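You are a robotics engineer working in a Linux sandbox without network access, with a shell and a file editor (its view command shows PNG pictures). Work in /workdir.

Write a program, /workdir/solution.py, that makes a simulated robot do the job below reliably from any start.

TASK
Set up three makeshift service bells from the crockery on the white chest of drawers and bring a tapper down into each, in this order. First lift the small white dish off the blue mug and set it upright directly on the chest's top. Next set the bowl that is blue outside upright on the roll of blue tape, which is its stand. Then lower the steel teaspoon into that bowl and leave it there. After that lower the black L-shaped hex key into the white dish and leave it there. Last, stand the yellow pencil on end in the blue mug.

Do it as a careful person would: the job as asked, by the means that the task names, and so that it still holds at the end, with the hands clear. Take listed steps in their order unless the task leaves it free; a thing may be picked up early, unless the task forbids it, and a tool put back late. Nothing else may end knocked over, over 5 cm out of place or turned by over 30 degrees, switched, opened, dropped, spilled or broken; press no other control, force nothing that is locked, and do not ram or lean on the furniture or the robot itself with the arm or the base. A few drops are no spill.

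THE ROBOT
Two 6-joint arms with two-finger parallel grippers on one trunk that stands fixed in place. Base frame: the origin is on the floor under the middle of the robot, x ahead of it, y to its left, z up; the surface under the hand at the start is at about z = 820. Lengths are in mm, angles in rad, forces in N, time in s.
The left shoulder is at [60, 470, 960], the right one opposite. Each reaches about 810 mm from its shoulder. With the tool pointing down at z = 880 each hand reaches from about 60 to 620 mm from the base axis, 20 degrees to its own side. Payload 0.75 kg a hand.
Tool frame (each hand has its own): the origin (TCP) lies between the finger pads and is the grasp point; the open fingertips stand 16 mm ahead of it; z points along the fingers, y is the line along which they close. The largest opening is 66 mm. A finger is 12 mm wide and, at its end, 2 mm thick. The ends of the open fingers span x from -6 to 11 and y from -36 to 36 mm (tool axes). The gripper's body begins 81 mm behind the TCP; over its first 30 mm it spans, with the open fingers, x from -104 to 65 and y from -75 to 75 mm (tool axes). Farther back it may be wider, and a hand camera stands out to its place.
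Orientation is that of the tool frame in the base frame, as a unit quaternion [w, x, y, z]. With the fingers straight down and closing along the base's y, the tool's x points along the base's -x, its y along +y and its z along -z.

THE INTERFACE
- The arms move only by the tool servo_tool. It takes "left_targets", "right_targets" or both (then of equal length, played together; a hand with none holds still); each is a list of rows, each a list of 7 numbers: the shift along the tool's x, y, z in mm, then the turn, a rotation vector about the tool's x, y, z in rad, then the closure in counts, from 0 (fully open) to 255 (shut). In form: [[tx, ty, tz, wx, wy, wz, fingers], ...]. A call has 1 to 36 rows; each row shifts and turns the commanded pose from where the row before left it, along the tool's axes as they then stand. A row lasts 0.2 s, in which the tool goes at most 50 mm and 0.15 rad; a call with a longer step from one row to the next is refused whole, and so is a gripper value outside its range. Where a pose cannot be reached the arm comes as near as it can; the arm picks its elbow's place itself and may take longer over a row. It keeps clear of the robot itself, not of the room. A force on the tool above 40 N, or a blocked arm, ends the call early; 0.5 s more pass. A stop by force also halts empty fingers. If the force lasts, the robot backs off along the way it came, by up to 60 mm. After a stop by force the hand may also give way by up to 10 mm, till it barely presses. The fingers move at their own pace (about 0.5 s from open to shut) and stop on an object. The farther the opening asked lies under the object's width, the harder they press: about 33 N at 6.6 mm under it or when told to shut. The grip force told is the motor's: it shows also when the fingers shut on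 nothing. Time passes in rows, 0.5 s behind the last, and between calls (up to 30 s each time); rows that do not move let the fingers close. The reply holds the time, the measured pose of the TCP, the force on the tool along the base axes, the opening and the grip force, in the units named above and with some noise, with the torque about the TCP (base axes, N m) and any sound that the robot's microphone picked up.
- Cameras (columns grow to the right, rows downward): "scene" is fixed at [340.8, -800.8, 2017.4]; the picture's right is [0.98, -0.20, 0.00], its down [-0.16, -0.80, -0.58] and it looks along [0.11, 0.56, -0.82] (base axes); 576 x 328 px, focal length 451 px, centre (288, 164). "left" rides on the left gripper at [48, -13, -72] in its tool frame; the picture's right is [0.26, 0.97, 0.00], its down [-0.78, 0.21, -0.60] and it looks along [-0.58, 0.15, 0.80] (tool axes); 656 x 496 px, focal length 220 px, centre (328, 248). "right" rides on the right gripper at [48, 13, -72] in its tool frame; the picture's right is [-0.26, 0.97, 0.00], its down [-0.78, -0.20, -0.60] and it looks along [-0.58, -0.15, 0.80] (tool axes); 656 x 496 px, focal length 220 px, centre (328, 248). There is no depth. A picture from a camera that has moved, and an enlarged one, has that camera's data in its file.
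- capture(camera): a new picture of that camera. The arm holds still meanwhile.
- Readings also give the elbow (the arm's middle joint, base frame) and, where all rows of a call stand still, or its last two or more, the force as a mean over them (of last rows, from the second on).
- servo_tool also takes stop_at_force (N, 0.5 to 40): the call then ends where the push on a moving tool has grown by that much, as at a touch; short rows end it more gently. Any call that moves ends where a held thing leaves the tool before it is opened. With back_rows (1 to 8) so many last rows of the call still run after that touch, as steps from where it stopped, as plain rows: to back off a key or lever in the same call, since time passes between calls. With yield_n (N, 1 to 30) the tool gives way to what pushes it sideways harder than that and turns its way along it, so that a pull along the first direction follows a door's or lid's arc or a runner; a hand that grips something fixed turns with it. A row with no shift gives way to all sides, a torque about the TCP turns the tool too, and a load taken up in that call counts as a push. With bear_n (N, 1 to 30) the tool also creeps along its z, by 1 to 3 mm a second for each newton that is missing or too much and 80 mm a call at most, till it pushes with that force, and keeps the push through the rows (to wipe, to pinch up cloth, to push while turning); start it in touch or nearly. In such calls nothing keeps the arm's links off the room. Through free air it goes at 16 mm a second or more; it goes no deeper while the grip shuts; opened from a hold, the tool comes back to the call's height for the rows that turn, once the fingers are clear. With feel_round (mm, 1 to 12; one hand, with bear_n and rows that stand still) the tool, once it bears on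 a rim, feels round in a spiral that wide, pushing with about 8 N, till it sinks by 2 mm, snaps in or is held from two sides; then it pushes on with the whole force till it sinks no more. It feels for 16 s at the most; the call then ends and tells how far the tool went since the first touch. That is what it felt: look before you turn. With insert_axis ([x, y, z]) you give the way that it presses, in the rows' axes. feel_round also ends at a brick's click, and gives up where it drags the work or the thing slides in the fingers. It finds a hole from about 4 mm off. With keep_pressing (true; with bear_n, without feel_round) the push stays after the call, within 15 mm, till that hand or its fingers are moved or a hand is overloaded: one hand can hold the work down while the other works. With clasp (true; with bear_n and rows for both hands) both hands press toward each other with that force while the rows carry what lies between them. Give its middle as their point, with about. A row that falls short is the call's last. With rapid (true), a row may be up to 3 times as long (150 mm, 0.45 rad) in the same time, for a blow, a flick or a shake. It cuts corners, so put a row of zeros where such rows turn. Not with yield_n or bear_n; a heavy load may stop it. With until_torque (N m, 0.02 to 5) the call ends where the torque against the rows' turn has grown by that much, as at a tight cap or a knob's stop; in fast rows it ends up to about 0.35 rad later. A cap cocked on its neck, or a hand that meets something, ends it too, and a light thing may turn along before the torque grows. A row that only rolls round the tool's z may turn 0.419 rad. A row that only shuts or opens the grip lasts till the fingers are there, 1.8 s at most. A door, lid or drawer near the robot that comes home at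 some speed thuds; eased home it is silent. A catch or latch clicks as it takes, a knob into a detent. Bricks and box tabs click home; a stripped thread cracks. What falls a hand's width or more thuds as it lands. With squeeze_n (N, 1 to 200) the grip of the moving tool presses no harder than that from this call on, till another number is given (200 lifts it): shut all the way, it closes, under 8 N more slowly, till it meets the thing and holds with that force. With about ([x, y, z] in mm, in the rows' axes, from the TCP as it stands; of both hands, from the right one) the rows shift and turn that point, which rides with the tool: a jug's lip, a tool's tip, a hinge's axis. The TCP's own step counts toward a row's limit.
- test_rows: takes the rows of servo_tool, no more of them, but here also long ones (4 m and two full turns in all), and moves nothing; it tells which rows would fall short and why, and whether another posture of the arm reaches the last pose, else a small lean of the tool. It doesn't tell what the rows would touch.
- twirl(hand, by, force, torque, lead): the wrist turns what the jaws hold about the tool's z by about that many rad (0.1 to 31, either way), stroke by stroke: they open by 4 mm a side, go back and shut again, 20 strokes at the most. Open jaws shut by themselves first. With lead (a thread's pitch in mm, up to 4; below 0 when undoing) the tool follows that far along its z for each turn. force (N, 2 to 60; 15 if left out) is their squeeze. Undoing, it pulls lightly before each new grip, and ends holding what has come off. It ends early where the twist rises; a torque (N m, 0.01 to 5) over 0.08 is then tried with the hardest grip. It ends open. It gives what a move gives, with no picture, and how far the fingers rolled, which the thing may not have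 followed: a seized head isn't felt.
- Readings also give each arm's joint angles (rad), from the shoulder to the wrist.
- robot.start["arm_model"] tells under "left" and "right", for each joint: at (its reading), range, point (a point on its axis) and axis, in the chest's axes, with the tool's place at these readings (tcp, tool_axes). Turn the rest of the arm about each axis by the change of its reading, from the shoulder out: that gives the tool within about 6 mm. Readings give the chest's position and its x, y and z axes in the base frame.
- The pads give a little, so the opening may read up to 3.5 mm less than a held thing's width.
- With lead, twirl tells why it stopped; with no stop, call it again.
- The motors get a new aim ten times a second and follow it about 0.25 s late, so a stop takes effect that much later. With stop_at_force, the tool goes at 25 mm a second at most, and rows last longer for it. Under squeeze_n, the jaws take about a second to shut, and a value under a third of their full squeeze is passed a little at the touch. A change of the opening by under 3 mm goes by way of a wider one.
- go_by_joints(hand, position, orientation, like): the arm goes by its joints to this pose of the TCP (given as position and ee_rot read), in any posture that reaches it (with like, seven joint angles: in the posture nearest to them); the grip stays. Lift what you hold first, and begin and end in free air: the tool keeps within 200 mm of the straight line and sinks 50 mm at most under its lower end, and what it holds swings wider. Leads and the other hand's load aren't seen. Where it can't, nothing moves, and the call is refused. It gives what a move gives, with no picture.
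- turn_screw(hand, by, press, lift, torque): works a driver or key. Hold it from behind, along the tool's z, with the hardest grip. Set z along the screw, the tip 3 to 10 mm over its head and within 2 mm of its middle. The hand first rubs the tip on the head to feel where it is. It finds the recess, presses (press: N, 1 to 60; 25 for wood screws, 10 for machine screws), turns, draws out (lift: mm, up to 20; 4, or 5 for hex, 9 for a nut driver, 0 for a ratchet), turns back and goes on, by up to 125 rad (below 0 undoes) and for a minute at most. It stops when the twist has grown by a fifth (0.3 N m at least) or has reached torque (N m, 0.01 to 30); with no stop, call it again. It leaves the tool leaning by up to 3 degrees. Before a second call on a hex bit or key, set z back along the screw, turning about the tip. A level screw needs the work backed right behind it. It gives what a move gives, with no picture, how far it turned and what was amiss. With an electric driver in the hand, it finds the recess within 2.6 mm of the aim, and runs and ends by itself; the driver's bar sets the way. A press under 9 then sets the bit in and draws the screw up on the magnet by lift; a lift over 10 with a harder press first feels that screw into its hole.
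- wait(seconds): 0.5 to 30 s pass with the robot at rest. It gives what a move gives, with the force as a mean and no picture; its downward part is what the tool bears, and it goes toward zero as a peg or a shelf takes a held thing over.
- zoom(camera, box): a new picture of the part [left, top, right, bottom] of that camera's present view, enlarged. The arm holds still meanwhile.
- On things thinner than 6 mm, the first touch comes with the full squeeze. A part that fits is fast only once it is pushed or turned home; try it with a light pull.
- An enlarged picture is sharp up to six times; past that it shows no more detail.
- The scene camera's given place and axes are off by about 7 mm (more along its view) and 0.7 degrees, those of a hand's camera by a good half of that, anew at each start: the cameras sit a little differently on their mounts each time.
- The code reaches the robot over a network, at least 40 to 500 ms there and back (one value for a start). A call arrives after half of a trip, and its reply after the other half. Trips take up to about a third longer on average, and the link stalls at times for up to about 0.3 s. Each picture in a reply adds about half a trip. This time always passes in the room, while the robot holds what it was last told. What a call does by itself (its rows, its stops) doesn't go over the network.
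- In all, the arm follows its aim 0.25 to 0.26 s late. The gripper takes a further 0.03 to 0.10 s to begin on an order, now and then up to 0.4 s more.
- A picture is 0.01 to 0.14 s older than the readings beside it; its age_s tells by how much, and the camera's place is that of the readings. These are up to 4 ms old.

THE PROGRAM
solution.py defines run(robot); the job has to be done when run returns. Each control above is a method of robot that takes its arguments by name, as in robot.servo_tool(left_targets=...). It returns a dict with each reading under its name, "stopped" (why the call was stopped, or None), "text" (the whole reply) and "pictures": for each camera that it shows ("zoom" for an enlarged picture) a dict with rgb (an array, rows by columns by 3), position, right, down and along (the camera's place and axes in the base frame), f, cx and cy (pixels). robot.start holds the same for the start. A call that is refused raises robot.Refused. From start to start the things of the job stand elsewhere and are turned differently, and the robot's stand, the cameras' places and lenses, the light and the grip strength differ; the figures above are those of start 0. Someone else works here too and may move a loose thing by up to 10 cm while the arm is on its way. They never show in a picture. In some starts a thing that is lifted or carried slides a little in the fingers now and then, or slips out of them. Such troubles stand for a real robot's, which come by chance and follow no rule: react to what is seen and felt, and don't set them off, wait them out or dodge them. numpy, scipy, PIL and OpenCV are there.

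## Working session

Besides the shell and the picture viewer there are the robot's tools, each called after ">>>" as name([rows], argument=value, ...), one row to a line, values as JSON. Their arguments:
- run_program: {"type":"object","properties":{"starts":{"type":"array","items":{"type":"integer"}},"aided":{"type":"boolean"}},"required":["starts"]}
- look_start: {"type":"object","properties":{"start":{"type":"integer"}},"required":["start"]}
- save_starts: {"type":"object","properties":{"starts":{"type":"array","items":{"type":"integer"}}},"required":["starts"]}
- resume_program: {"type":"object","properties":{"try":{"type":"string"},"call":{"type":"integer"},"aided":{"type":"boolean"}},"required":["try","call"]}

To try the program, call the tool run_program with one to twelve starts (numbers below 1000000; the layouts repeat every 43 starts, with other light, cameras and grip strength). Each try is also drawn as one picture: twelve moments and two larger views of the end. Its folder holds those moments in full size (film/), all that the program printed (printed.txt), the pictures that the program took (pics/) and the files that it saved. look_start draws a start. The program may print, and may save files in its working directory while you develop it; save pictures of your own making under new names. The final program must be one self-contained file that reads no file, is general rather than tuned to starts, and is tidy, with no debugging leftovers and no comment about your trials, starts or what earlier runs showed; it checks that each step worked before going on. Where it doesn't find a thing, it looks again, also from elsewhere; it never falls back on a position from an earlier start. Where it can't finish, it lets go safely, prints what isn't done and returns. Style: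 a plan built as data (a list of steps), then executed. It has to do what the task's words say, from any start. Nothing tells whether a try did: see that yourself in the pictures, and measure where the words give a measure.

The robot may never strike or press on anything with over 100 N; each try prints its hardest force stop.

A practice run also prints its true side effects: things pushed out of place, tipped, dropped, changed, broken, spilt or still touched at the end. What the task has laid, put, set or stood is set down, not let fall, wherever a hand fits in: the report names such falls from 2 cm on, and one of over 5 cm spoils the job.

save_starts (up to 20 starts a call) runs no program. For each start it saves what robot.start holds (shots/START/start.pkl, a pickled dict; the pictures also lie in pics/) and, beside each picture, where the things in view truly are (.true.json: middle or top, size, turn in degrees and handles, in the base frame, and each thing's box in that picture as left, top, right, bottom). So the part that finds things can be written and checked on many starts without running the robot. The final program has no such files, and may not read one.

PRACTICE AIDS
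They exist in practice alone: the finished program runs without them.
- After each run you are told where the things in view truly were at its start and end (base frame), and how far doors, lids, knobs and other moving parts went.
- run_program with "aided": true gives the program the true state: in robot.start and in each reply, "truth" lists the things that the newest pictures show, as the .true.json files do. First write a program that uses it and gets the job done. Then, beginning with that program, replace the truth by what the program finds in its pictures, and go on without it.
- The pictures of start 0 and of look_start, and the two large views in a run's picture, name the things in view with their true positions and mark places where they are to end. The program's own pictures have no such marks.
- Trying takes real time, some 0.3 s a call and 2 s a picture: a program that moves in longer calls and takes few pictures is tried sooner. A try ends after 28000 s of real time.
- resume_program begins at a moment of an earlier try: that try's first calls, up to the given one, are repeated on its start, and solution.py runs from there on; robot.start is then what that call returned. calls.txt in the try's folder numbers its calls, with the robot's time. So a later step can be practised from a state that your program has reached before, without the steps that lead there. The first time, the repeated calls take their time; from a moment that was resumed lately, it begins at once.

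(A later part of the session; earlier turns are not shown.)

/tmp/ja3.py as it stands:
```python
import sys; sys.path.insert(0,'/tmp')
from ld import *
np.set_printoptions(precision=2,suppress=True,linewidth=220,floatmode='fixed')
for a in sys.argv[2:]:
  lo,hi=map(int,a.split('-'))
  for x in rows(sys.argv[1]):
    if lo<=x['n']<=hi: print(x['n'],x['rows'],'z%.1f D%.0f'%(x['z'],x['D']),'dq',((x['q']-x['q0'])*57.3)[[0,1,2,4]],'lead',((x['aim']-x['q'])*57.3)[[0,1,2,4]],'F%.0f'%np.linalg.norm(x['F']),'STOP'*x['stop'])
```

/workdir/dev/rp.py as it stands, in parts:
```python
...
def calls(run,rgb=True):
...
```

```bash
cd /workdir; cat parts/p5_map.py parts/p6_plan.py parts/p7_steps.py parts/p8_survey.py
```

```text
# ---------------------------------------------------------------- the map

class Table:
    """The chest's top and the pose of each thing on it."""

    def __init__(self, top, things=()):
        self.top, self.things = top, dict(things)

    def changed(self, shape, pose):
        return Table(self.top, {**self.things, shape: pose})

    def margin(self, points):
        """How far points lie inside the edge of the top."""
        return (HALF_TOP - abs(place(inverse(self.top), points)[..., :2])).min(-1)

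    def clearance(self, balls, without=(), floor=True):
        """The least gap, up to 40 mm, that each set of balls leaves to the things, the top and the walls."""
        centres, radii = balls[..., :3], balls[..., 3]
        gaps = np.minimum((self.top[:2, 3] + HALF_TOP + 10 - centres[..., :2]).min(-1) - radii, 40.0)
        if floor:
            gaps = np.minimum(gaps, centres[..., 2] - TOP - radii)
        for shape, pose in self.things.items():
            if shape not in without:
                local = place(inverse(pose), centres)
                near = (np.hypot(local[..., 0], local[..., 1]) - radii < shape.radius + 40) & \
                       (local[..., 2] - radii < shape.height + 40)
                gaps[near] = np.minimum(gaps[near], shape.distance(local[near]) - radii[near])
        return gaps.min(-1)

    def overlap(self, shape, other):
        """Whether the map has two things in the same place."""
        if shape not in self.things or other not in self.things:
            return False
        return other.distance(place(inverse(self.things[other]) @ self.things[shape], shape.balls[:, :3])).min() < -3

    def rests_on(self, shape, support):
        """Whether the shape lies on or in the support; crockery has to be upright for that."""
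        pose = self.things.get(shape)
        if pose is None or isinstance(shape, Round) and lean(pose) > 5 * DEG:
            return False
        if support is CHEST:
            return pose[2, 3] < TOP + 6
        at = self.things.get(support)
        return at is not None and pose[2, 3] > at[2, 3] + 10 and apart(pose, at) < (12 if shape is BOWL else 60)

    def bare(self, view, shape):
        """Where the view is open and shows no other round thing; for the spoon, also nothing beyond the top."""
        mask = view.open.copy()
        for other, pose in self.things.items():
            if other is not shape and isinstance(other, Round):
                view.cover(place(pose, other.hull), 3, mask)
        if shape is SPOON:
            mask *= view.within(place(self.top, level_grid((0, 0), HALF_TOP - 3, 6)))
        return mask

    def mask(self, view, shape, pose):
        """Where the view is open and no other thing stands before the shape."""
        if not isinstance(shape, Round) and pose[2, 3] < TOP + 10:
            return self.bare(view, shape)
        mask, eye = view.open.copy(), shift(view.eye)
        for other, at in self.things.items():
            if other is not shape and isinstance(other, Round):
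                hull, stacked = place(at, other.hull), apart(at, pose) < other.radius
                if at[2, 3] > pose[2, 3] if stacked else apart(at, eye) < apart(pose, eye):
                    view.cover(hull, 3, mask)
                elif stacked and isinstance(shape, Slim):
                    wall = hull[(hull - at[:3, 3]) @ ((view.eye - at[:3, 3]) * [1, 1, 0]) > 0]
                    mask *= np.maximum(1 - view.within(wall), view.within(hull[-24:]))
        return mask

    def landmarks(self, view):
        return np.vstack([view.edges(shape, pose, self.mask(view, shape, pose))[0]
                          for shape, pose in {CHEST: self.top, **self.things}.items()
                          if shape is CHEST or doubt_about(pose) is LYING])


# ---------------------------------------------------------------- planning

def lying(shape, pose):
    """The frame in which the shape's grasps are given; a slim thing's has z up, whichever face is up."""
    return pose if isinstance(shape, Round) else shift(pose[:3, 3]) @ turn("z", np.arctan2(pose[1, 0], pose[0, 0]))


SKEW=[0.3]
def grasps(shape):
    """Tool poses that grip the shape, and what speaks against each."""
    if isinstance(shape, Round):
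        rows = [(heading, side, *grip) for heading, side, grip in product(range(0, 360, 15), (1, -1), shape.grips)]
        heading, side, radius, height, flare, tilt = np.array(rows).T
        skew = SKEW[0] * side * (shape.height - height) * np.tan(tilt * DEG) / shape.radius
        wall = turn("z", heading * DEG) @ shift(radius, 0, height) @ turn("z", skew) @ turn("y", flare * DEG)
        poses = wall @ turn("z", side * np.pi / 2) @ turn("y", np.pi + tilt * DEG)
        return poses @ shift(-FINGERTIP), (tilt / 45) ** 2
    along, side, tilt = np.array(list(product(shape.holds, (0, np.pi), shape.tilts))).T
    poses = shift(along, 0, 5 * abs(np.sin(tilt * DEG))) @ turn("z", side) @ turn("y", np.pi + tilt * DEG)
    return poses @ shift(-FINGERTIP), (tilt / 45) ** 2


def crowding(gap):
    return np.where(gap > 3, ((30 - np.minimum(gap, 30)) / 20) ** 3, np.inf)


def hand_gap(table, arm, poses, opening, gripped=()):
    """The least gap that the arm leaves at each pose; the fingers may touch the top and what is gripped."""
    body = np.concatenate([place_balls(poses, arm.body), arm.links(poses)], -2)
    fingers = place_balls(poses, finger_balls(opening))
    return np.minimum(table.clearance(body, gripped[:1]) - 3, table.clearance(fingers, gripped, floor=not gripped) + 6)


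def pick_costs(table, arm, shape, poses):
    costs = arm.strain(poses, shape.reach) + arm.strain(arm.raised(poses, 60)) / 4
    able = np.isfinite(costs)
    gaps = [hand_gap(table, arm, arm.raised(poses[able], h), shape.opening, (shape,)) for h in (0, 40)]
    costs[able] += crowding(np.min(gaps, 0))
    return costs


def best_release(table, arm, shape, holds, hold_costs, goal, slack=0):
    """The cheapest pair of a hold (the shape's pose in the tool frame) and one of the goal's poses."""
    poses = goal.poses[:, None] @ inverse(holds)
    costs = hold_costs + goal.costs[:, None] + arm.strain(poses, shape.reach + slack)
    costs += arm.strain(arm.raised(poses, goal.approach)) / 4 + ramp(np.pi - lean(poses), 45 * DEG, 95 * DEG)
    costs[poses[..., 2, 3] < goal.lowest] = np.inf
    order, best = np.argsort(costs, axis=None), (np.inf, None, None)
    for batch in np.split(order, np.arange(100, len(order), 100)):
        batch = batch[costs.flat[batch] < best[0]]
        if not len(batch):
            break
        at = poses.reshape(-1, 4, 4)[batch]
        gaps = [hand_gap(table, arm, arm.raised(at, h), shape.opening, (shape,)) for h in (0, 40)]
        totals = costs.flat[batch] + crowding(np.min(gaps, 0))
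        if totals.min() < best[0]:
            best = (totals.min(), *np.unravel_index(batch[totals.argmin()], costs.shape))
    return best


@dataclass
class Goal:
    poses: np.ndarray       # where the thing may be let go
    costs: np.ndarray
    approach: float = 30.0  # height from which it is lowered
    lowest: float = TOP     # of the TCP


@dataclass
class Move:
    cost: float
    arm: Arm = None
    grasp: np.ndarray = None    # the tool's pose
    end: np.ndarray = None      # the thing's pose
    spot: np.ndarray = None     # the place on the top, if it is set down there


HEADINGS = turn("z", np.arange(24) * 15 * DEG)


def on_top(table, shape, spot):
    """The poses in which the shape lies free on the top at the spot."""
    poses = shift(spot) @ HEADINGS
    balls = place_balls(poses, shape.balls)
    room = table.clearance(balls, (shape,), floor=False)
    margin = table.margin(balls[..., :3]).min(1)
    return Goal(poses, crowding(room - 4) + crowding(margin + 5) / 2)


def pitched(rows):
    """Poses of a thing in the frame of its support, good at any heading, from rows of (pitch in degrees, x, y, z)."""
    pitch, x, y, z = np.array(list(rows), float).T
    return shift(x, y, z) @ turn("y", pitch * DEG)


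def into(table, step):
    """The poses in which a step's thing rests on or in its support."""
    poses = shift(table.things[step.support][:3, 3]) @ HEADINGS[:, None] @ pitched(step.seats)
    return Goal(poses.reshape(-1, 4, 4), np.tile(list(step.seats.values()), len(HEADINGS)), step.approach,
                table.things[step.support][2, 3] + step.lowest)


def picks(table, arm, shape):
    """The grasps that the arm can make, as tool poses, and their costs."""
    poses, costs = grasps(shape)
    poses = lying(shape, table.things[shape]) @ poses
    costs = costs + pick_costs(table, arm, shape, poses)
    return poses[np.isfinite(costs)], costs[np.isfinite(costs)]


def direct_move(table, arms, shape, goal, options=None):
    best = Move(np.inf)
    for arm in arms:
        poses, costs = options[arm] if options else picks(table, arm, shape)
        if len(poses) and costs.min() < best.cost:
            holds = inverse(poses) @ lying(shape, table.things[shape])
            cost, end, grasp = best_release(table, arm, shape, holds, costs, goal)
            if cost < best.cost:
                best = Move(cost, arm, poses[grasp], goal.poses[end])
    return best


def free_spots(table, shape, arms, needs):
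    """Places on the top with room for the shape, roomy ones first and those in reach of the arms, as each is needed."""
    radius = shape.radius if isinstance(shape, Round) else 20
    spots = level_grid(table.top[:3, 3], HALF_TOP, 10) + TOP * UP
    spots = spots[table.margin(spots) > radius + 3]
    columns = spots[:, None] + np.array([3, 20, 45, 65])[:, None] * UP
    room = np.min([other.distance(place(inverse(pose), columns)).min(1) - radius
                   for other, pose in table.things.items() if other is not shape], 0)
    costs = crowding(room - 4) + ramp(-room, -70, -30) / 2 + ramp(-table.margin(spots), -shape.radius - 25, -radius)
    for arm, need in zip(arms, needs):
        costs += 4 * need * np.maximum((apart(shift(spots), shift(arm.shoulder)) - 540) / 260, 0) ** 2
    while np.isfinite(costs.min()):
        spot = spots[costs.argmin()]
        costs[abs(spots - spot).max(1) < 35] = np.inf
        yield spot


def moves_to_top(table, arms, shape, sharing):
    """Moves that set the shape on the top. With `sharing` at 1, both arms should reach it there alike."""
    options = {arm: picks(table, arm, shape) for arm in arms}
    least = [options[arm][1].min(initial=np.inf) for arm in arms]
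    if np.isfinite(min(least)):
        for spot in islice(free_spots(table, shape, arms, [1 if cost == min(least) else sharing for cost in least]), 30):
            move = direct_move(table, arms, shape, on_top(table, shape, spot), options)
            if move.arm:
                move.spot = spot
                yield move


RELAY = 1.5     # the cost of setting a thing down in between


def next_move(table, arms, step):
    """The move that does the step, or the first of two where the thing has to change hands or be gripped anew."""
    goal = into(table, step)
    best = direct_move(table, arms, step.thing, goal)
    if best.cost > RELAY:
        for count, first in enumerate(moves_to_top(table, arms, step.thing, 1)):
            if first.cost + RELAY < best.cost:
                first.cost += RELAY + direct_move(table.changed(step.thing, first.end), arms, step.thing, goal).cost
                best = min(best, first, key=lambda move: move.cost)
            if best.cost < RELAY + count / 2:
                break
    return best


def with_later_steps(table, arms, move, step, later):
    """The cost of a move and of the later steps as they would follow it."""
    table, cost = table.changed(step.thing, move.end), move.cost
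    for step in later:
        if step.thing in table.things and step.support in table.things:
            cost += min(next_move(table, arms, step).cost, 30)
            table = table.changed(step.thing, into(table, step).poses[0])
    return cost


def choose_move(table, arms, step, later):
    if step.support is not CHEST:
        return next_move(table, arms, step)
    moves = islice(moves_to_top(table, arms, step.thing, 0.25), 10)
    return min(moves, key=lambda move: with_later_steps(table, arms, move, step, later), default=Move(np.inf))


def path_gap(table, arm, poses):
    """The least gap that the arm and its load leave on the way through the poses."""
    angles = arm.solve(np.array(poses))
    way = arm.chain(np.vstack([np.linspace(a, b, int(abs(b - a).max() / 0.04) + 2)
                               for a, b in zip(angles, angles[1:])]))[-1]
    if arm.load is None:
        return hand_gap(table, arm, way, arm.gap).min()
    shape, hold = arm.load
    return min(hand_gap(table, arm, way, arm.gap, (shape,)).min(),
               table.clearance(place_balls(way @ hold, shape.balls), (shape,)).min())


def route(table, arm, end):
    """Poses that lead to the end over the things, and no higher than that takes."""
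    start = arm.pose
    ends_gap = min(path_gap(table, arm, [pose, pose]) for pose in (start, end))
    routes = []
    for height in np.arange(min(start[2, 3], end[2, 3]), TOP + 400, 20):
        poses = [arm.raised(pose, height - pose[2, 3]) for pose in (start, end) if height > pose[2, 3]] + [end]
        routes.append((min(path_gap(table, arm, [start] + poses), 28, ends_gap - 3), -height, poses))
        if routes[-1][0] == min(28, ends_gap - 3):
            break
    return max(routes, key=lambda entry: entry[:2])[2]




# ---------------------------------------------------------------- the plan

@dataclass
class Step:
    words: str
    thing: object
    support: object
    seats: dict = None      # where the thing may be let go (see `pitched`), each with what speaks against it
    approach: float = 30.0  # height above the seat from which it is lowered
    lowest: float = 0.0     # least height of the TCP over the support's foot


PLAN = [
    Step("set the white dish upright on the chest's top", DISH, CHEST),
    Step("set the blue bowl upright on the roll of tape", BOWL, TAPE, {(0, 0, 0, 17): 0}, approach=35),
    Step("lower the teaspoon into the bowl", SPOON, BOWL,
         {(22, -16, 0, 45): 0.3, (30, -24, 0, 42): 0, (38, -28, 0, 47): 0.1, (45, -28, 0, 54): 0.4}, approach=75),
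    Step("lower the hex key into the dish", KEY, DISH,
         {(15, -15, -15, 16.5): 0, (20, -18, -15, 19.5): 0.1, (26, -18, -15, 24): 0.5}, approach=45),
    Step("stand the pencil on end in the mug", PENCIL, MUG,
         {(90, 0, 0, 92): 0, (81, -6, 0, 91): 0.05, (72, -13, 0, 88): 0.4,
          (270, 0, 0, 92): 0, (261, -6, 0, 91): 0.05, (252, -13, 0, 88): 0.4}, approach=115, lowest=112),
]


# ---------------------------------------------------------------- surveying

RESTS = {   # what else than the top a thing may rest on, and in which poses (see `pitched`)
    DISH: (MUG, [(0, 0, 0, 94)]),
    BOWL: (TAPE, [(0, 0, 0, 17), (8, -5, 0, 20), (15, -9, 0, 22), (22, -13, 0, 25)]),
    SPOON: (BOWL, [(34, -30, 0, 42), (28, -22, 0, 42), (40, -34, 0, 48)]),
    KEY: (DISH, [(15, -17, -15, 16), (165, -17, 15, 21)]),
    PENCIL: (MUG, [(56, -21, 0, 76), (72, -17, 0, 88), (90, -4, 0, 93), (236, -15, 0, 80), (252, -10, 0, 90),
                   (270, 4, 0, 93)]),
}
ROUND_THINGS, SLIM_THINGS = (MUG, DISH, BOWL, TAPE, BOTTLE), (PENCIL, KEY, SPOON)
LYING = spread(7, 7, 0.5, 0.003, 0.003, 0.06)       # doubt about a thing that rests level
LEANING = spread(7, 7, 4, 0.1, 0.1, 0.1)            # and about one that may not
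SURE, LIKELY = 0.7, 0.45                            # qualities of a sighting


class SceneCamera:
    """The fixed camera. Its pose is set right by the chest's top, which is level and of known size."""

    def __init__(self, robot):
        self.robot, self.top = robot, None

    def view(self):
        wide = self.robot.capture(camera="scene")["pictures"]["scene"]
        first = self.top is None
        if first:
            self.pose, self.top = camera_pose(wide), shift(550, 100, TOP)
            seen = search(View(wide, self.pose, self.top), CHEST, [shift(0, 0, TOP)],
                          level_grid(self.top[:3, 3], (200, 450), 5), self.doubt(), count=6)
            if seen.quality < LIKELY / 2:
                self.top = None
                raise Setback("the chest does not show")
            self.top = seen.pose
        tiles = [self.robot.zoom(camera="scene", box=box)["pictures"]["zoom"]
                 for box in self.boxes(View(wide, self.pose, self.top))]
        view = View(joined(wide, tiles), self.pose, self.top)
        if first:
            self.level(view)
        return view

    def doubt(self):
        """What the camera's error makes of the top's pose."""
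        about = lever(self.top[:3, 3] - self.pose[:3, 3])
        return about @ spread(6, 6, 8, 0.008, 0.008, 0.008) @ about.T + spread(20, 20, 0.1, 1e-4, 1e-4, 1e-4)

    def level(self, view):
        seen = best_fit(view, CHEST, self.top, self.doubt(), 12).pose
        pose = shift(view.eye) @ inverse(shift(-seen[:3, 3]) @ seen) @ shift(-view.eye) @ view.pose
        top = pose @ inverse(view.pose) @ seen
        way = UP + 0.5 * pose[2, 2] * pose[:3, 2]
        lift = shift(way * (TOP - top[2, 3]) / way[2])
        self.top, self.pose = lift @ top, lift @ pose
        view.pose = self.pose

    def boxes(self, view):
        """Parts of the view that show the top and what stands on it at 1.25 mm a pixel."""
        spots = place(self.top, level_grid((-10, 0), HALF_TOP + (15, 0), 30))
        pixels = view.project(np.vstack([spots, spots[spots[:, 0] > self.top[0, 3] - 120] + 110 * UP]))
        whole = np.array(view.open.shape[::-1])
        u, v = pixels[sample(view.open, pixels) > 0].T
        width, height = size = whole * 1.25 * view.f / np.linalg.norm(self.top[:3, 3] - view.eye)
        boxes = []
        for top in np.linspace(v.min(), v.max() - height, int(np.ptp(v) / height + 0.95)):
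            row = u[(v >= top) & (v <= top + height)]
            count = int(np.ptp(row) / width + 0.9)
            lefts = np.linspace(row.min(), row.max() - width, count)
            for left in lefts if count > 1 else [(row.min() + row.max() - width) / 2]:
                corner = np.clip((left, top), 0, whole - size)
                boxes.append([int(number) for number in (*corner, *corner + size)])
        return boxes


def doubt_about(pose):
    return LYING if min(lean(pose), np.pi - lean(pose)) < 3 * DEG else LEANING


def seen_near(view, table, shape, pose, within=6):
    """The best sighting of the shape within some millimetres of the pose."""
    mask = table.mask(view, shape, pose)
    turns = [0] if isinstance(shape, Round) else np.arange(-9, 10, 3) * DEG
    poses = likely_poses(view, shape, pose @ turn("z", turns), level_grid((0, 0), (within, within), 2), mask, 1)
    return best_of(fit(view, shape, near, doubt_about(pose), 4, mask) for near in [pose] + poses)


def seen_on_top(view, table, shape):
    """The best sighting of the shape anywhere that the mapped things leave open."""
    mask = table.bare(view, shape)
    if shape is SPOON:
        for other in set(table.things) & {KEY, PENCIL}:
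            view.cover(place(table.things[other], other.hull), 2, mask)
    offsets = level_grid(table.top[:3, 3], HALF_TOP, 3 if isinstance(shape, Round) else 2.5)
    seen = search(view, shape, shift(0, 0, TOP) @ shape.lies, offsets, LYING, mask)
    if shape in (DISH, BOWL) and seen.quality < SURE:
        tilts = shift(0, 0, TOP) @ HEADINGS[::2, None] @ pitched([(12, 0, 0, 7), (24, 0, 0, 14)])
        askew = search(view, shape, tilts.reshape(-1, 4, 4), level_grid(table.top[:3, 3], HALF_TOP, 6), LEANING, mask)
        seen = askew if askew.quality > max(seen.quality + 0.2, SURE) else seen
    seen.support *= min(1.0, seen.share / shape.least_share)
    return seen


def seen_stacked(view, table, shape):
    """The best sighting of the shape on or in the thing that it may rest on, or of the mug under the dish."""
    if shape is MUG:
        dish = search(view, DISH, [shift(0, 0, TOP + 94)], level_grid(table.top[:3, 3], HALF_TOP, 3), LYING)
        if dish.quality > LIKELY:
            mug = seen_near(view, table.changed(DISH, dish.pose), MUG, shift(0, 0, -94) @ dish.pose, 8)
            mug.share += dish.share * dish.quality
            return mug
    if shape not in RESTS or RESTS[shape][0] not in table.things:
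        return Sighting(None)
    support, rests = RESTS[shape]
    bases = shift(table.things[support][:3, 3]) @ turn("z", np.arange(72) * 5 * DEG)[:, None] @ pitched(rests)
    if isinstance(shape, Round):
        level = seen_near(view, table, shape, bases[0, 0], 8)
        if level.quality > SURE or len(rests) == 1:
            return level
        bases = bases[::3]
    mask = table.mask(view, shape, bases[0, 0])
    poses = likely_poses(view, shape, bases.reshape(-1, 4, 4), level_grid((0, 0), (9, 9), 3), mask, 4)
    return best_of(fit(view, shape, near, LEANING, 6, mask) for near in poses)


def seen_anywhere(view, table, shape, before):
    """Searches the likelier kind of place first; the other has to look clearly better to win."""
    searches = [seen_stacked, seen_on_top]
    if isinstance(shape, Slim) and (before.pose is None or before.pose[2, 3] < TOP + 10):
        searches.reverse()
    first = best_of([searches[0](view, table, shape), before])
    enough = LIKELY + 0.1 if searches[0] is seen_on_top else SURE
    second = searches[1](view, table, shape) if first.quality < enough else first
    return second if second.quality > max(first.quality + 0.15, LIKELY) else first


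def with_handle(view, table):
    """The mug's pose, turned so that its handle lies where blue shows, or else where it would be hidden."""
    pose = table.things[MUG]
    mask = table.mask(view, MUG, pose) * (1 - view.within(place(pose, MUG.hull)))
    handles = place(pose @ HEADINGS, along_polyline(MUG.handle[1:-1], 6))
    pixels = view.project(handles)
    seen = sample(mask, pixels)
    scores = ((sample(view.colour("blue"), pixels) * seen).sum(1) + 1.5) / (seen.sum(1) + 3)
    scores += (np.roll(scores, 1) + np.roll(scores, -1)) / 2 + np.linalg.norm(handles[:, 0] - view.eye, axis=1) / 2000
    return pose @ HEADINGS[scores.argmax()]


def update_map(view, table, shapes):
    """Puts the shapes on the map where the view shows them, and returns those that it doesn't show."""
    seen = {shape: seen_near(view, table, shape, table.things[shape]) if shape in table.things else Sighting(None)
            for shape in shapes}
    unsure = [shape for shape in shapes if seen[shape].quality < (LIKELY if shape is BOTTLE else SURE)]
    for shape in unsure:
        table.things.pop(shape, None)
    for shape in shapes:
        if shape in unsure:
            seen[shape] = seen_anywhere(view, table, shape, seen[shape])
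        if seen[shape].quality > LIKELY:
            table.things[shape] = seen[shape].pose
    for shape in shapes:
        if shape in (DISH, BOWL) and table.overlap(shape, RESTS[shape][0]):
            stacked = seen_stacked(view, table, shape)
            table.things[shape] = stacked.pose if stacked.quality > LIKELY else table.things[shape]
        elif shape is MUG and MUG in table.things:
            table.things[MUG] = with_handle(view, table)
    note("map", seen, unsure)
    return [shape for shape in shapes if shape not in table.things]
```

```bash
cd /workdir; cat /tmp/ld.py; python /tmp/ja3.py 017_start2 108-126 265-284; echo; python /tmp/ja3.py 017_start16 58-76
```

```text
import sys; sys.path.insert(0,'/workdir/dev')
from rp import *; from load import load
S=load(); S.note=lambda *a:None
np.set_printoptions(precision=2,suppress=True,linewidth=220)
class F: pass
def rows(run):
    d,C=calls(run); f=F(); f.start=C[0][3]; arms={h:S.Arm(f,h) for h in('left','right')}
    for n,name,kw,r in C:
        if name!='servo_tool': continue
        h='left' if 'left_targets' in kw else 'right'; a=arms[h]; q0=a.angles.copy(); a0=a.aim.copy(); a.take_reading(r); P=a.chain(a.aim)[-1]
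        for t in kw[h+'_targets']: P=P@S.nudged(np.eye(4),np.array(t[:6]))
        a.aim=a.angles if r['stopped'] else a.solve(P)
        fr=a.chain(a.angles); arm=[np.cross(fr[k][:3,'xyz'.index('zyyzyz'[k])],fr[-1][:3,3]-fr[k][:3,3])[2]/1000 for k in range(6)]
        yield dict(run=run,n=n,h=h,q0=q0,q=a.angles.copy(),a0=a0,aim=a.aim.copy(),gap=r[h+'_finger_gap'],grip=r[h+'_grip_force'],stop=bool(r['stopped']),lever=np.array(arm),rows=len(kw[h+'_targets']),z=fr[-1][2,3],F=r[h+'_ft_force'],D=np.linalg.norm(a.wrist(fr[-1])))
if __name__=='__main__':
    R=[x for d in sorted(glob.glob('/workdir/runs/013_*')) for x in rows(os.path.basename(d))]
    pickle.dump(R,open('/tmp/ld.pkl','wb'))
    import matplotlib; matplotlib.use('Agg'); import matplotlib.pyplot as plt
    fig,ax=plt.subplots(2,6,figsize=(18,8))
    for j in range(6):
        for row,sel in enumerate((lambda x:x['grip']<5,lambda x:x['grip']>15 and x['gap']>8.5)):
            X=[x for x in R if sel(x) and not x['stop'] and x['z']>850]
            dq=np.array([x['q'][j]-x['q0'][j] for x in X])*57.3; L=np.array([x['aim'][j]-x['q'][j] for x in X])*57.3
            ax[row,j].scatter(np.arcsinh(dq*5),L,s=4,c=[int(x['run'].split('start')[1]) for x in X],cmap='tab20'); ax[row,j].grid(); ax[row,j].set_ylim(-2,2)
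    plt.tight_layout(); plt.savefig('/workdir/out/a.png',dpi=75)
108 3 z921.5 D589 dq [ 0.06 -0.23  0.00  0.00] lead [ 0.09 -2.75  0.36 -0.21] F13 
109 4 z906.2 D587 dq [-0.06  0.92  1.20 -1.89] lead [-0.03 -0.18  0.92 -0.11] F5 
110 3 z897.7 D587 dq [ 0.00  0.69 -0.11  0.29] lead [ 0.07 -0.26  0.93  0.02] F20 
111 4 z882.8 D587 dq [ 0.00  1.43  0.29 -1.49] lead [ 0.07  0.07  0.83 -0.24] F8 
112 3 z876.5 D587 dq [ 0.00  0.57  0.11 -0.57] lead [ 0.07  0.22  0.61 -0.17] F6 
113 3 z871.4 D586 dq [ 0.00  0.23  0.40 -0.34] lead [0.07 0.21 0.32 0.11] F8 
114 7 z870.1 D587 dq [ 0.00  0.17 -0.17  0.11] lead [ 0.07  0.04  0.49 -0.01] F19 
115 5 z873.8 D590 dq [ 0.00  0.23 -2.81  5.73] lead [0.00 0.00 0.00 0.00] F7 STOP
116 7 z872.0 D589 dq [ 0.06 -0.23  0.57  0.57] lead [0.00 0.00 0.00 0.00] F2 STOP
117 9 z873.8 D590 dq [ 0.00 -0.11 -0.17  0.29] lead [0.00 0.00 0.00 0.00] F6 STOP
118 6 z871.8 D590 dq [ 0.00 -0.06  0.00  1.72] lead [0.00 0.00 0.00 0.00] F12 STOP
119 9 z877.2 D590 dq [ 0.11 -0.52 -0.11  0.97] lead [0.00 0.00 0.00 0.00] F7 STOP
120 11 z879.2 D590 dq [ 0.00 -0.17  0.00  0.34] lead [0.00 0.00 0.00 0.00] F4 STOP
121 7 z877.4 D589 dq [ 0.00 -0.34  0.57  1.20] lead [0.00 0.00 0.00 0.00] F10 STOP
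122 9 z886.5 D590 dq [ 0.00 -0.46 -0.97  1.78] lead [0.00 0.00 0.00 0.00] F4 STOP
123 11 z958.0 D590 dq [ 0.11 -6.65 -0.11  3.50] lead [-0.08 -2.11 -0.55  0.83] F33 
124 17 z986.3 D592 dq [-14.10  -5.96  -1.09  18.74] lead [-0.12 -2.29  0.12 -0.03] F21 
125 17 z969.4 D569 dq [-14.21  -0.63  15.30  -2.41] lead [-0.09  0.10  0.16 -0.34] F11 
126 5 z934.4 D564 dq [ 0.00  2.41  2.52 -3.72] lead [ 0.15  0.13  1.26 -0.90] F5 
265 4 z887.6 D568 dq [ 0.00  2.12  0.00 -1.49] lead [ 0.24  0.39  1.23 -0.69] F5 
266 3 z881.3 D568 dq [ 0.00  0.69  0.00 -0.40] lead [ 0.24  0.21  1.23 -0.54] F14 
267 7 z877.7 D569 dq [ 0.00  0.29 -0.11  0.40] lead [ 0.24 -0.08  1.35 -0.94] F19 
268 5 z883.2 D570 dq [ 0.00 -1.15 -0.69  4.24] lead [ 0.24 -6.08  0.98 -0.78] F37 
269 6 z884.3 D570 dq [ 0.00 -0.11 -0.11  0.17] lead [0.00 0.00 0.00 0.00] F11 STOP
270 9 z883.4 D569 dq [ 0.00 -0.23  0.57 -0.40] lead [0.00 0.00 0.00 0.00] F8 STOP
271 13 z880.2 D567 dq [ 0.00 -0.29  1.15 -0.69] lead [0.00 0.00 0.00 0.00] F6 STOP
272 6 z878.6 D566 dq [ 0.00 -0.29  0.80 -0.52] lead [0.00 0.00 0.00 0.00] F7 STOP
273 7 z877.6 D564 dq [ 0.00 -0.29  0.86 -0.92] lead [0.00 0.00 0.00 0.00] F7 STOP
274 10 z879.5 D563 dq [ 0.00 -0.40  0.29  0.11] lead [0.00 0.00 0.00 0.00] F7 STOP
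275 7 z881.9 D563 dq [-0.23 -0.40  0.23  0.00] lead [0.00 0.00 0.00 0.00] F8 STOP
276 9 z881.5 D562 dq [ 0.23 -0.23  0.52 -0.80] lead [0.00 0.00 0.00 0.00] F6 STOP
277 12 z881.3 D560 dq [ 0.00 -0.57  1.09 -0.52] lead [0.00 0.00 0.00 0.00] F5 STOP
278 8 z883.8 D558 dq [ 0.29 -0.63  0.69 -0.46] lead [0.00 0.00 0.00 0.00] F12 STOP
279 11 z889.4 D558 dq [ 0.00 -0.52  0.11 -0.34] lead [0.00 0.00 0.00 0.00] F7 STOP
280 14 z896.0 D558 dq [ 0.17 -0.69  0.11  0.00] lead [0.00 0.00 0.00 0.00] F7 STOP
281 6 z901.8 D558 dq [ 0.11 -0.57 -0.11  0.74] lead [0.00 0.00 0.00 0.00] F9 STOP
282 8 z963.5 D565 dq [ 1.32 -3.50 -3.50  6.30] lead [ 0.34 -2.14 -1.21  0.99] F13 
283 8 z919.0 D566 dq [ 1.38  4.87 -0.69  4.87] lead [ 0.32  0.21 -0.07  0.53] F28 
284 3 z932.4 D570 dq [ 0.00  0.11 -2.12  0.11] lead [ 0.21 -1.66  0.04  0.70] F14 

58 3 z926.8 D567 dq [ 0.23  0.00 -0.40  0.40] lead [ 0.21 -1.61 -0.41 -0.06] F9 
59 4 z912.9 D567 dq [ 0.00  1.60 -0.29 -1.09] lead [-0.02  0.23  0.32 -0.75] F12 
60 4 z892.9 D567 dq [-0.11  2.01  0.11 -2.29] lead [ 0.06  0.23  0.30 -0.61] F11 
61 3 z886.5 D567 dq [ 0.11  0.69  0.00 -0.40] lead [ 0.14  0.15  0.21 -0.58] F8 
62 7 z885.6 D567 dq [ 0.11  0.11  0.00 -0.23] lead [ 0.03  0.04  0.21 -0.35] F3 
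63 5 z884.6 D568 dq [ 0.00 -0.34 -0.40  2.92] lead [0.00 0.00 0.00 0.00] F13 STOP
64 7 z886.4 D569 dq [ 0.00 -0.06 -0.80  1.66] lead [0.00 0.00 0.00 0.00] F10 STOP
65 9 z885.7 D569 dq [ 0.00 -0.11  0.06  0.80] lead [0.00 0.00 0.00 0.00] F12 STOP
66 5 z888.3 D569 dq [ 0.00  0.00  0.00 -0.97] lead [0.00 0.00 0.00 0.00] F11 STOP
67 6 z890.9 D570 dq [ 0.00 -0.11 -0.17  0.29] lead [0.00 0.00 0.00 0.00] F10 STOP
68 8 z896.9 D571 dq [ 0.00 -0.11 -0.69  0.23] lead [0.00 0.00 0.00 0.00] F9 STOP
69 9 z893.0 D571 dq [0.57 0.00 0.00 1.78] lead [0.00 0.00 0.00 0.00] F13 STOP
70 13 z890.4 D571 dq [0.40 0.00 0.00 1.32] lead [0.00 0.00 0.00 0.00] F12 STOP
71 19 z888.2 D571 dq [ 0.57  0.00 -0.34  2.29] lead [0.00 0.00 0.00 0.00] F11 STOP
72 8 z886.0 D571 dq [ 2.35  0.00 -0.06  2.29] lead [0.00 0.00 0.00 0.00] F11 STOP
73 11 z885.3 D571 dq [1.26 0.00 0.00 1.03] lead [0.00 0.00 0.00 0.00] F9 STOP
74 15 z983.2 D572 dq [ 4.01 -8.60 -0.40  5.10] lead [ 0.06 -2.31 -0.25  0.25] F29 
75 11 z923.0 D548 dq [ 3.61  0.29 12.09 -9.74] lead [ 0.22 -0.84  0.09 -0.25] F17 
76 3 z922.3 D546 dq [ 0.11  0.00  0.80 -2.01] lead [ 0.27 -0.38  0.19 -0.13] F11 
```

```bash
cd /workdir; ls runs | tail -30; grep -l go_by_joints runs/*/calls.txt | head; cat dev/rp.py; python - <<'E'
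import sys; sys.path.insert(0,'/workdir/dev')
from rp import *
d,C=calls('017_start2')
for n,name,kw,r in C:
    if n in (115,116,268,269,270,281): print(n,name,np.round(list(kw.values())[0],3)[:, :6].tolist(),'\n   ',r['text'][:900],'\n')
E
```

```text
009_start5
009_start6
009_start7
009_start9
010_start21
010_start30
010_start64
011_start1
011_start3
012_start16
012_start9
013_start10
013_start11
013_start12
013_start13
013_start14
013_start15
013_start2
013_start4
013_start5
013_start6
013_start7
013_start8
014_start12
014_start8
015_start8
016_start16
016_start2
017_start16
017_start2
runs/003_start0/calls.txt
runs/004_start0/calls.txt
"""Replays a logged run offline."""
import pickle,glob,cv2,numpy as np,os
def calls(run,rgb=True):
    d=glob.glob(f'/workdir/runs/{run}')[0]; f=open(d+'/calls.pkl','rb'); out=[]
    while True:
        try: out.append(pickle.load(f))
        except (EOFError,pickle.UnpicklingError): break
    files=sorted(glob.glob(d+'/pics/*.png'),key=lambda f:(int(os.path.basename(f).split('_')[0]),f)); k=0
    for c in out:
        for cam in sorted(c[3]['pictures']):
            if k<len(files): c[3]['pictures'][cam]['file']=files[k]; assert cam in files[k][-10:],(cam,files[k])
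            k+=1
    return d,out
def full(d,c):
    n,name,kw,r=c; r=dict(r); r['pictures']={k:dict(p,rgb=np.ascontiguousarray(cv2.imread(p['file'])[:,:,::-1])) for k,p in r['pictures'].items()}
    return r
def pic(run,n):
    d,c=calls(run); return list(full(d,c[n])['pictures'].values())[0]['rgb']
class End(BaseException): pass
class Replay:
    class Refused(Exception): pass
    def __init__(s,run,stop=10**9):
        s.d,s.c=calls(run); s.start=full(s.d,s.c[0]); s.n=0; s.stop=stop; s.truth={t['name']:t for t in s.start.get('truth',[])}
    def __getattr__(s,name):
        def call(**kw):
            s.n+=1
            if s.n>=len(s.c) or s.n>s.stop: raise End('end')
            if s.c[s.n][1]!=name: raise End('diverged at %d: %s, logged %s'%(s.n,name,s.c[s.n][1]))
            r=full(s.d,s.c[s.n])
            for t in r.get('truth',[]): s.truth[t['name']]=t
            return r
        return call
115 servo_tool [[-21.803, -6.285, -18.386, -0.006, -0.037, 0.024], [-10.506, -5.242, -13.593, -0.0, -0.001, -0.0], [-10.041, -5.282, -13.834, -0.001, -0.001, -0.001], [-9.57, -5.31, -14.07, -0.002, -0.001, -0.001], [0.0, 0.0, 0.0, 0.0, 0.0, 0.0]] 
    clock: 203.4
left_position: [74.5, 222.3, 1044.4]
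left_ee_rot: [0.053, 0.604, 0.795, -0.035]
left_ft_force: [0.7, -0.2, 0.2]
left_ft_torque: [0.02, 0.0, 0.0]
left_finger_gap: 65.9
left_grip_force: 0.1
left_joint angles: [1.543, -0.445, 0.0, 2.061, -0.038, 1.407, 0.246]
left_elbow: [58.2, 542.8, 1256.6]
right_position: [619.1, -69.4, 874.1]
right_ee_rot: [0.338, -0.202, 0.916, -0.07]
right_ft_force: [-5.1, -4.8, -1.3]
right_ft_torque: [0.23, -0.13, 0.15]
right_finger_gap: 10.3
right_grip_force: 31.1
right_joint angles: [0.749, 1.037, 0.0, 0.653, -0.557, 0.969, 0.52]
right_elbow: [270.6, -275.0, 1063.8]
right joints allow a turn about the tool's z of: [2.443, -3.491]
chest position: [0.2, 0.0, 960.1]
chest axes: [[1.0, 0.0, -0.0001], [0.0, 1.0, 0.0], [0.0001, 0.0, 1.0]]
stops so far: 1, the hardest at 40 N
stopped in row 5 (right hand): the force on the tool passed its limit at 40 N (the r 

116 servo_tool [[-20.136, -6.932, -19.555, 0.0, -0.04, 0.022], [-6.742, -3.192, -8.592, -0.001, -0.007, 0.001], [-6.641, -3.241, -8.628, -0.001, -0.007, 0.001], [-6.539, -3.289, -8.664, -0.001, -0.007, 0.001], [-6.437, -3.336, -8.699, -0.001, -0.007, 0.001], [-6.333, -3.381, -8.734, -0.001, -0.007, 0.001], [0.0, 0.0, 0.0, 0.0, 0.0, 0.0]] 
    clock: 204.7
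left_position: [74.5, 222.3, 1044.4]
left_ee_rot: [0.053, 0.604, 0.795, -0.035]
left_ft_force: [-0.6, -0.7, 0.6]
left_ft_torque: [0.02, 0.0, 0.01]
left_finger_gap: 65.9
left_grip_force: 0.0
left_joint angles: [1.543, -0.445, 0.0, 2.061, -0.038, 1.407, 0.246]
left_elbow: [58.2, 542.8, 1256.6]
right_position: [616.5, -71.8, 871.2]
right_ee_rot: [0.332, -0.196, 0.92, -0.074]
right_ft_force: [-0.5, 1.4, -0.6]
right_ft_torque: [-0.11, 0.24, -0.17]
right_finger_gap: 10.3
right_grip_force: 31.1
right_joint angles: [0.75, 1.033, 0.0, 0.663, -0.559, 0.979, 0.536]
right_elbow: [270.6, -275.0, 1063.8]
right joints allow a turn about the tool's z of: [2.443, -3.491]
chest position: [0.2, 0.0, 960.1]
chest axes: [[1.0, 0.0, -0.0001], [0.0, 1.0, 0.0], [0.0001, 0.0, 1.0]]
stops so far: 2, the hardest at 40 N
stopped in row 4 (right hand): the force on the tool passed its limit at 40 N (the 

268 servo_tool [[-20.676, 6.183, -14.648, -0.001, -0.029, -0.024], [-12.474, 5.281, -12.397, -0.0, -0.002, 0.002], [-11.998, 5.227, -12.71, 0.001, -0.002, 0.003], [-11.522, 5.151, -13.025, 0.003, -0.002, 0.003], [0.0, 0.0, 0.0, 0.0, 0.0, 0.0]] 
    clock: 451.3
left_position: [74.5, 222.3, 1044.5]
left_ee_rot: [0.053, 0.605, 0.794, -0.035]
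left_ft_force: [0.4, 0.2, 0.5]
left_ft_torque: [0.03, -0.02, 0.03]
left_finger_gap: 65.9
left_grip_force: 0.0
left_joint angles: [1.543, -0.445, 0.0, 2.061, -0.038, 1.407, 0.246]
left_elbow: [58.2, 542.8, 1256.6]
right_position: [684.7, -174.8, 882.9]
right_ee_rot: [0.313, -0.248, 0.883, 0.248]
right_ft_force: [27.7, 9.1, -23.3]
right_ft_torque: [-0.02, -0.47, -0.24]
right_finger_gap: 10.7
right_grip_force: 31.1
right_joint angles: [0.318, 0.929, 0.0, 0.887, 0.693, 0.737, -0.613]
right_elbow: [321.5, -383.3, 1093.0]
right joints allow a turn about the tool's z of: [3.665, -2.443]
chest position: [0.2, 0.0, 960.1]
chest axes: [[1.0, 0.0, -0.0001], [0.0, 1.0, 0.0], [0.0001, 0.0, 1.0]]
stops so far: 8, the hardest at 40 N 

269 servo_tool [[-3.842, 0.213, -1.195, 0.001, -0.01, -0.004], [-8.481, 2.738, -6.276, 0.0, -0.017, -0.005], [-8.5, 2.753, -6.256, 0.0, -0.017, -0.005], [-8.519, 2.768, -6.236, 0.0, -0.017, -0.005], [-8.537, 2.783, -6.216, 0.0, -0.017, -0.005], [0.0, 0.0, 0.0, 0.0, 0.0, 0.0]] 
    clock: 452.4
left_position: [74.5, 222.3, 1044.5]
left_ee_rot: [0.053, 0.605, 0.794, -0.035]
left_ft_force: [0.0, -0.2, 0.4]
left_ft_torque: [0.01, -0.02, 0.01]
left_finger_gap: 65.9
left_grip_force: 0.1
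left_joint angles: [1.543, -0.445, 0.0, 2.061, -0.038, 1.407, 0.246]
left_elbow: [58.2, 542.8, 1256.6]
right_position: [684.4, -175.2, 883.5]
right_ee_rot: [0.313, -0.251, 0.883, 0.244]
right_ft_force: [-10.7, -3.0, -2.3]
right_ft_torque: [-0.01, -0.38, -0.26]
right_finger_gap: 10.7
right_grip_force: 30.7
right_joint angles: [0.318, 0.927, 0.0, 0.885, 0.682, 0.74, -0.614]
right_elbow: [321.5, -383.3, 1093.0]
right joints allow a turn about the tool's z of: [3.665, -2.443]
chest position: [0.2, 0.0, 960.1]
chest axes: [[1.0, 0.0, -0.0001], [0.0, 1.0, 0.0], [0.0001, 0.0, 1.0]]
stops so far: 9, the hardest at 40 N
stopped in row 2 (right hand): the force on the tool passed its limit at 40 N 

270 servo_tool [[-26.352, 9.253, -21.871, 0.005, -0.051, -0.015], [-26.394, 9.409, -21.801, 0.004, -0.051, -0.015], [-5.601, 1.807, -3.992, -0.001, -0.012, -0.001], [-5.609, 1.825, -3.979, -0.001, -0.012, -0.001], [-5.617, 1.842, -3.966, -0.001, -0.012, -0.001], [-5.625, 1.859, -3.954, -0.001, -0.012, -0.001], [-5.633, 1.876, -3.941, -0.001, -0.012, -0.001], [-5.641, 1.894, -3.928, -0.001, -0.012, -0.001], [0.0, 0.0, 0.0, 0.0, 0.0, 0.0]] 
    clock: 453.6
left_position: [74.5, 222.3, 1044.5]
left_ee_rot: [0.053, 0.605, 0.794, -0.035]
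left_ft_force: [-0.9, 0.3, -0.1]
left_ft_torque: [0.0, -0.03, 0.01]
left_finger_gap: 65.9
left_grip_force: 0.0
left_joint angles: [1.543, -0.445, 0.0, 2.061, -0.038, 1.407, 0.246]
left_elbow: [58.2, 542.8, 1256.6]
right_position: [684.2, -176.1, 883.5]
right_ee_rot: [0.315, -0.253, 0.882, 0.242]
right_ft_force: [-7.7, -1.7, -1.5]
right_ft_torque: [-0.04, -0.42, -0.29]
right_finger_gap: 10.7
right_grip_force: 31.3
right_joint angles: [0.318, 0.923, 0.0, 0.895, 0.682, 0.733, -0.621]
right_elbow: [318.6, -384.1, 1094.9]
right joints allow a turn about the tool's z of: [3.665, -2.443]
chest position: [0.2, 0.0, 960.1]
chest axes: [[1.0, 0.0, -0.0001], [0.0, 1.0, 0.0], [0.0001, 0.0, 1.0]]
stops so far: 10, the hardest at 40 N
stopped in row 3 (right hand): the force on the tool passed its limit at 40  

281 servo_tool [[-22.842, 6.451, -19.498, 0.006, -0.043, -0.01], [-22.807, 6.596, -19.46, 0.005, -0.043, -0.01], [-8.888, 13.273, -3.545, -0.041, 0.001, -0.014], [-8.798, 13.558, -3.63, -0.042, 0.001, -0.016], [-8.701, 13.828, -3.693, -0.042, 0.001, -0.017], [0.0, 0.0, 0.0, 0.0, 0.0, 0.0]] 
    clock: 467.9
left_position: [74.5, 222.3, 1044.5]
left_ee_rot: [0.053, 0.605, 0.794, -0.035]
left_ft_force: [0.4, 0.6, 0.0]
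left_ft_torque: [0.01, 0.01, 0.01]
left_finger_gap: 65.9
left_grip_force: 0.0
left_joint angles: [1.543, -0.445, 0.0, 2.061, -0.038, 1.407, 0.246]
left_elbow: [58.2, 542.8, 1256.6]
right_position: [677.2, -181.2, 901.3]
right_ee_rot: [0.335, -0.275, 0.876, 0.21]
right_ft_force: [-8.4, -2.7, -0.3]
right_ft_torque: [-0.06, 0.25, 0.21]
right_finger_gap: 10.8
right_grip_force: 31.3
right_joint angles: [0.328, 0.838, 0.0, 0.995, 0.639, 0.674, -0.66]
right_elbow: [307.4, -383.2, 1117.6]
right joints allow a turn about the tool's z of: [3.665, -2.269]
chest position: [0.2, 0.0, 960.1]
chest axes: [[1.0, 0.0, -0.0001], [0.0, 1.0, 0.0], [0.0001, 0.0, 1.0]]
stops so far: 21, the hardest at 40 N
stopped in row 4 (right hand): the force on the tool passed its limit at 40 N (the 
```

```bash
cd /workdir; cat dev/exp_bowl.py; cat dev/tplan.py; cat runs/017_start2/printed.txt | tail -20; grep -n "MOVE\|CASE\|case" runs/017_start2/notes.txt | head -30
```

```text
import numpy as np
def patch(cases):
  def p(S,px,note):
    DEG=S.DEG; B=S.BOWL
    def run(job):
        job.survey(); job.attempt(S.PLAN[0]); job.survey(); home=np.r_[job.table.things[B][:2,3],820]; B.reach=597; B.thickness=(1,16)
        def tb():
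            t=px.truth['cereal bowl']; return np.array(t['centre']),t['tilt'],t['yaw']
        for tilt,depth,dfl,k,D in cases:
            r=np.interp(68-depth,B.section[4:,1],B.section[4:,0]); B.grips=[(r,68-depth,np.arctan2(73.3-r,depth)/DEG+dfl,tilt)]; S.SKEW[0]=k
            opts=[(abs(np.linalg.norm(a.wrist(g))-D)/10+c/4,a,g) for a in job.arms for g,c in zip(*S.picks(job.table,a,B))]
            if not opts: note('R',tilt,depth,'infeasible'); continue
            _,arm,g=min(opts,key=lambda o:o[0]); out=['R t%d d%d f%d k%.1f D%.0f:'%(tilt,depth,dfl,k,np.linalg.norm(arm.wrist(g)))]; P=job.table.things[B]; h0=S.inverse(g)@P
            def st(): out.append('| gap %.1f t%.0f seen %s'%(arm.gap,tb()[1],np.rint(S.difference(arm.load[1],h0)*[1,1,1,57,57,57]).astype(int)))
            try:
                job.pick(arm,B,g); st(); up=arm.raised(g,90); w=S.unit(arm.wrist(g)*[1,1,0])
                arm.travel([up,S.shift(-w*30)@up,up]); px.wait(seconds=8); job.look(arm); st(); job.put_on_top(arm,home)
            except S.Setback as e: out.append(str(e))
            note(*out); job.let_go(arm,home); job.park(); S.update_map(job.camera.view(),job.table,[B])
        return []
    S.Job.run=run
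  return p
import sys; sys.path.insert(0,'/workdir/dev'); from tsurvey import *; from tr import truth
from multiprocessing import Pool
np.set_printoptions(precision=0)
def setup(i):
    r=Fake(); r.start=pickle.load(open(f'/workdir/shots/{i}/start.pkl','rb')); return true_table(truth(i)),[S.Arm(r,h) for h in('left','right')]
def one(i):
    t,arms=setup(i); out=[]; t0=time.time()
    for k,step in enumerate(S.PLAN):
        for n in range(3):
            m=S.choose_move(t,arms,step,S.PLAN[k+1:])
            if m.arm is None: out.append(step.thing.name+' NONE'); break
            rel=m.end@S.inverse(S.lying(step.thing,t.things[step.thing]))@m.grasp; D=lambda p:np.linalg.norm(m.arm.wrist(p))
            if m.cost>1.2 or step.thing is S.BOWL: out.append('%s%s %.1f t%.0f/%.0f D%.0f/%.0f'%(step.thing.name[:3],m.arm.hand[0].upper(),m.cost,180-S.lean(m.grasp)/S.DEG,180-S.lean(rel)/S.DEG,D(m.grasp),D(rel))+'>'*(m.spot is not None))
            t=t.changed(step.thing,m.end)
            if m.spot is None or k==0: break
    return '%d (%.0fs) '%(i,time.time()-t0)+' | '.join(out)
if __name__=='__main__':
    for l in Pool(2).imap(one,[int(a) for a in sys.argv[1:]] or range(32)): print(l,flush=True)
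The three bells are set up, each with its tapper.
5:   7 MOVE dish right 0.1 [ 367.7 -114.6  820. ] tilt 17 
```

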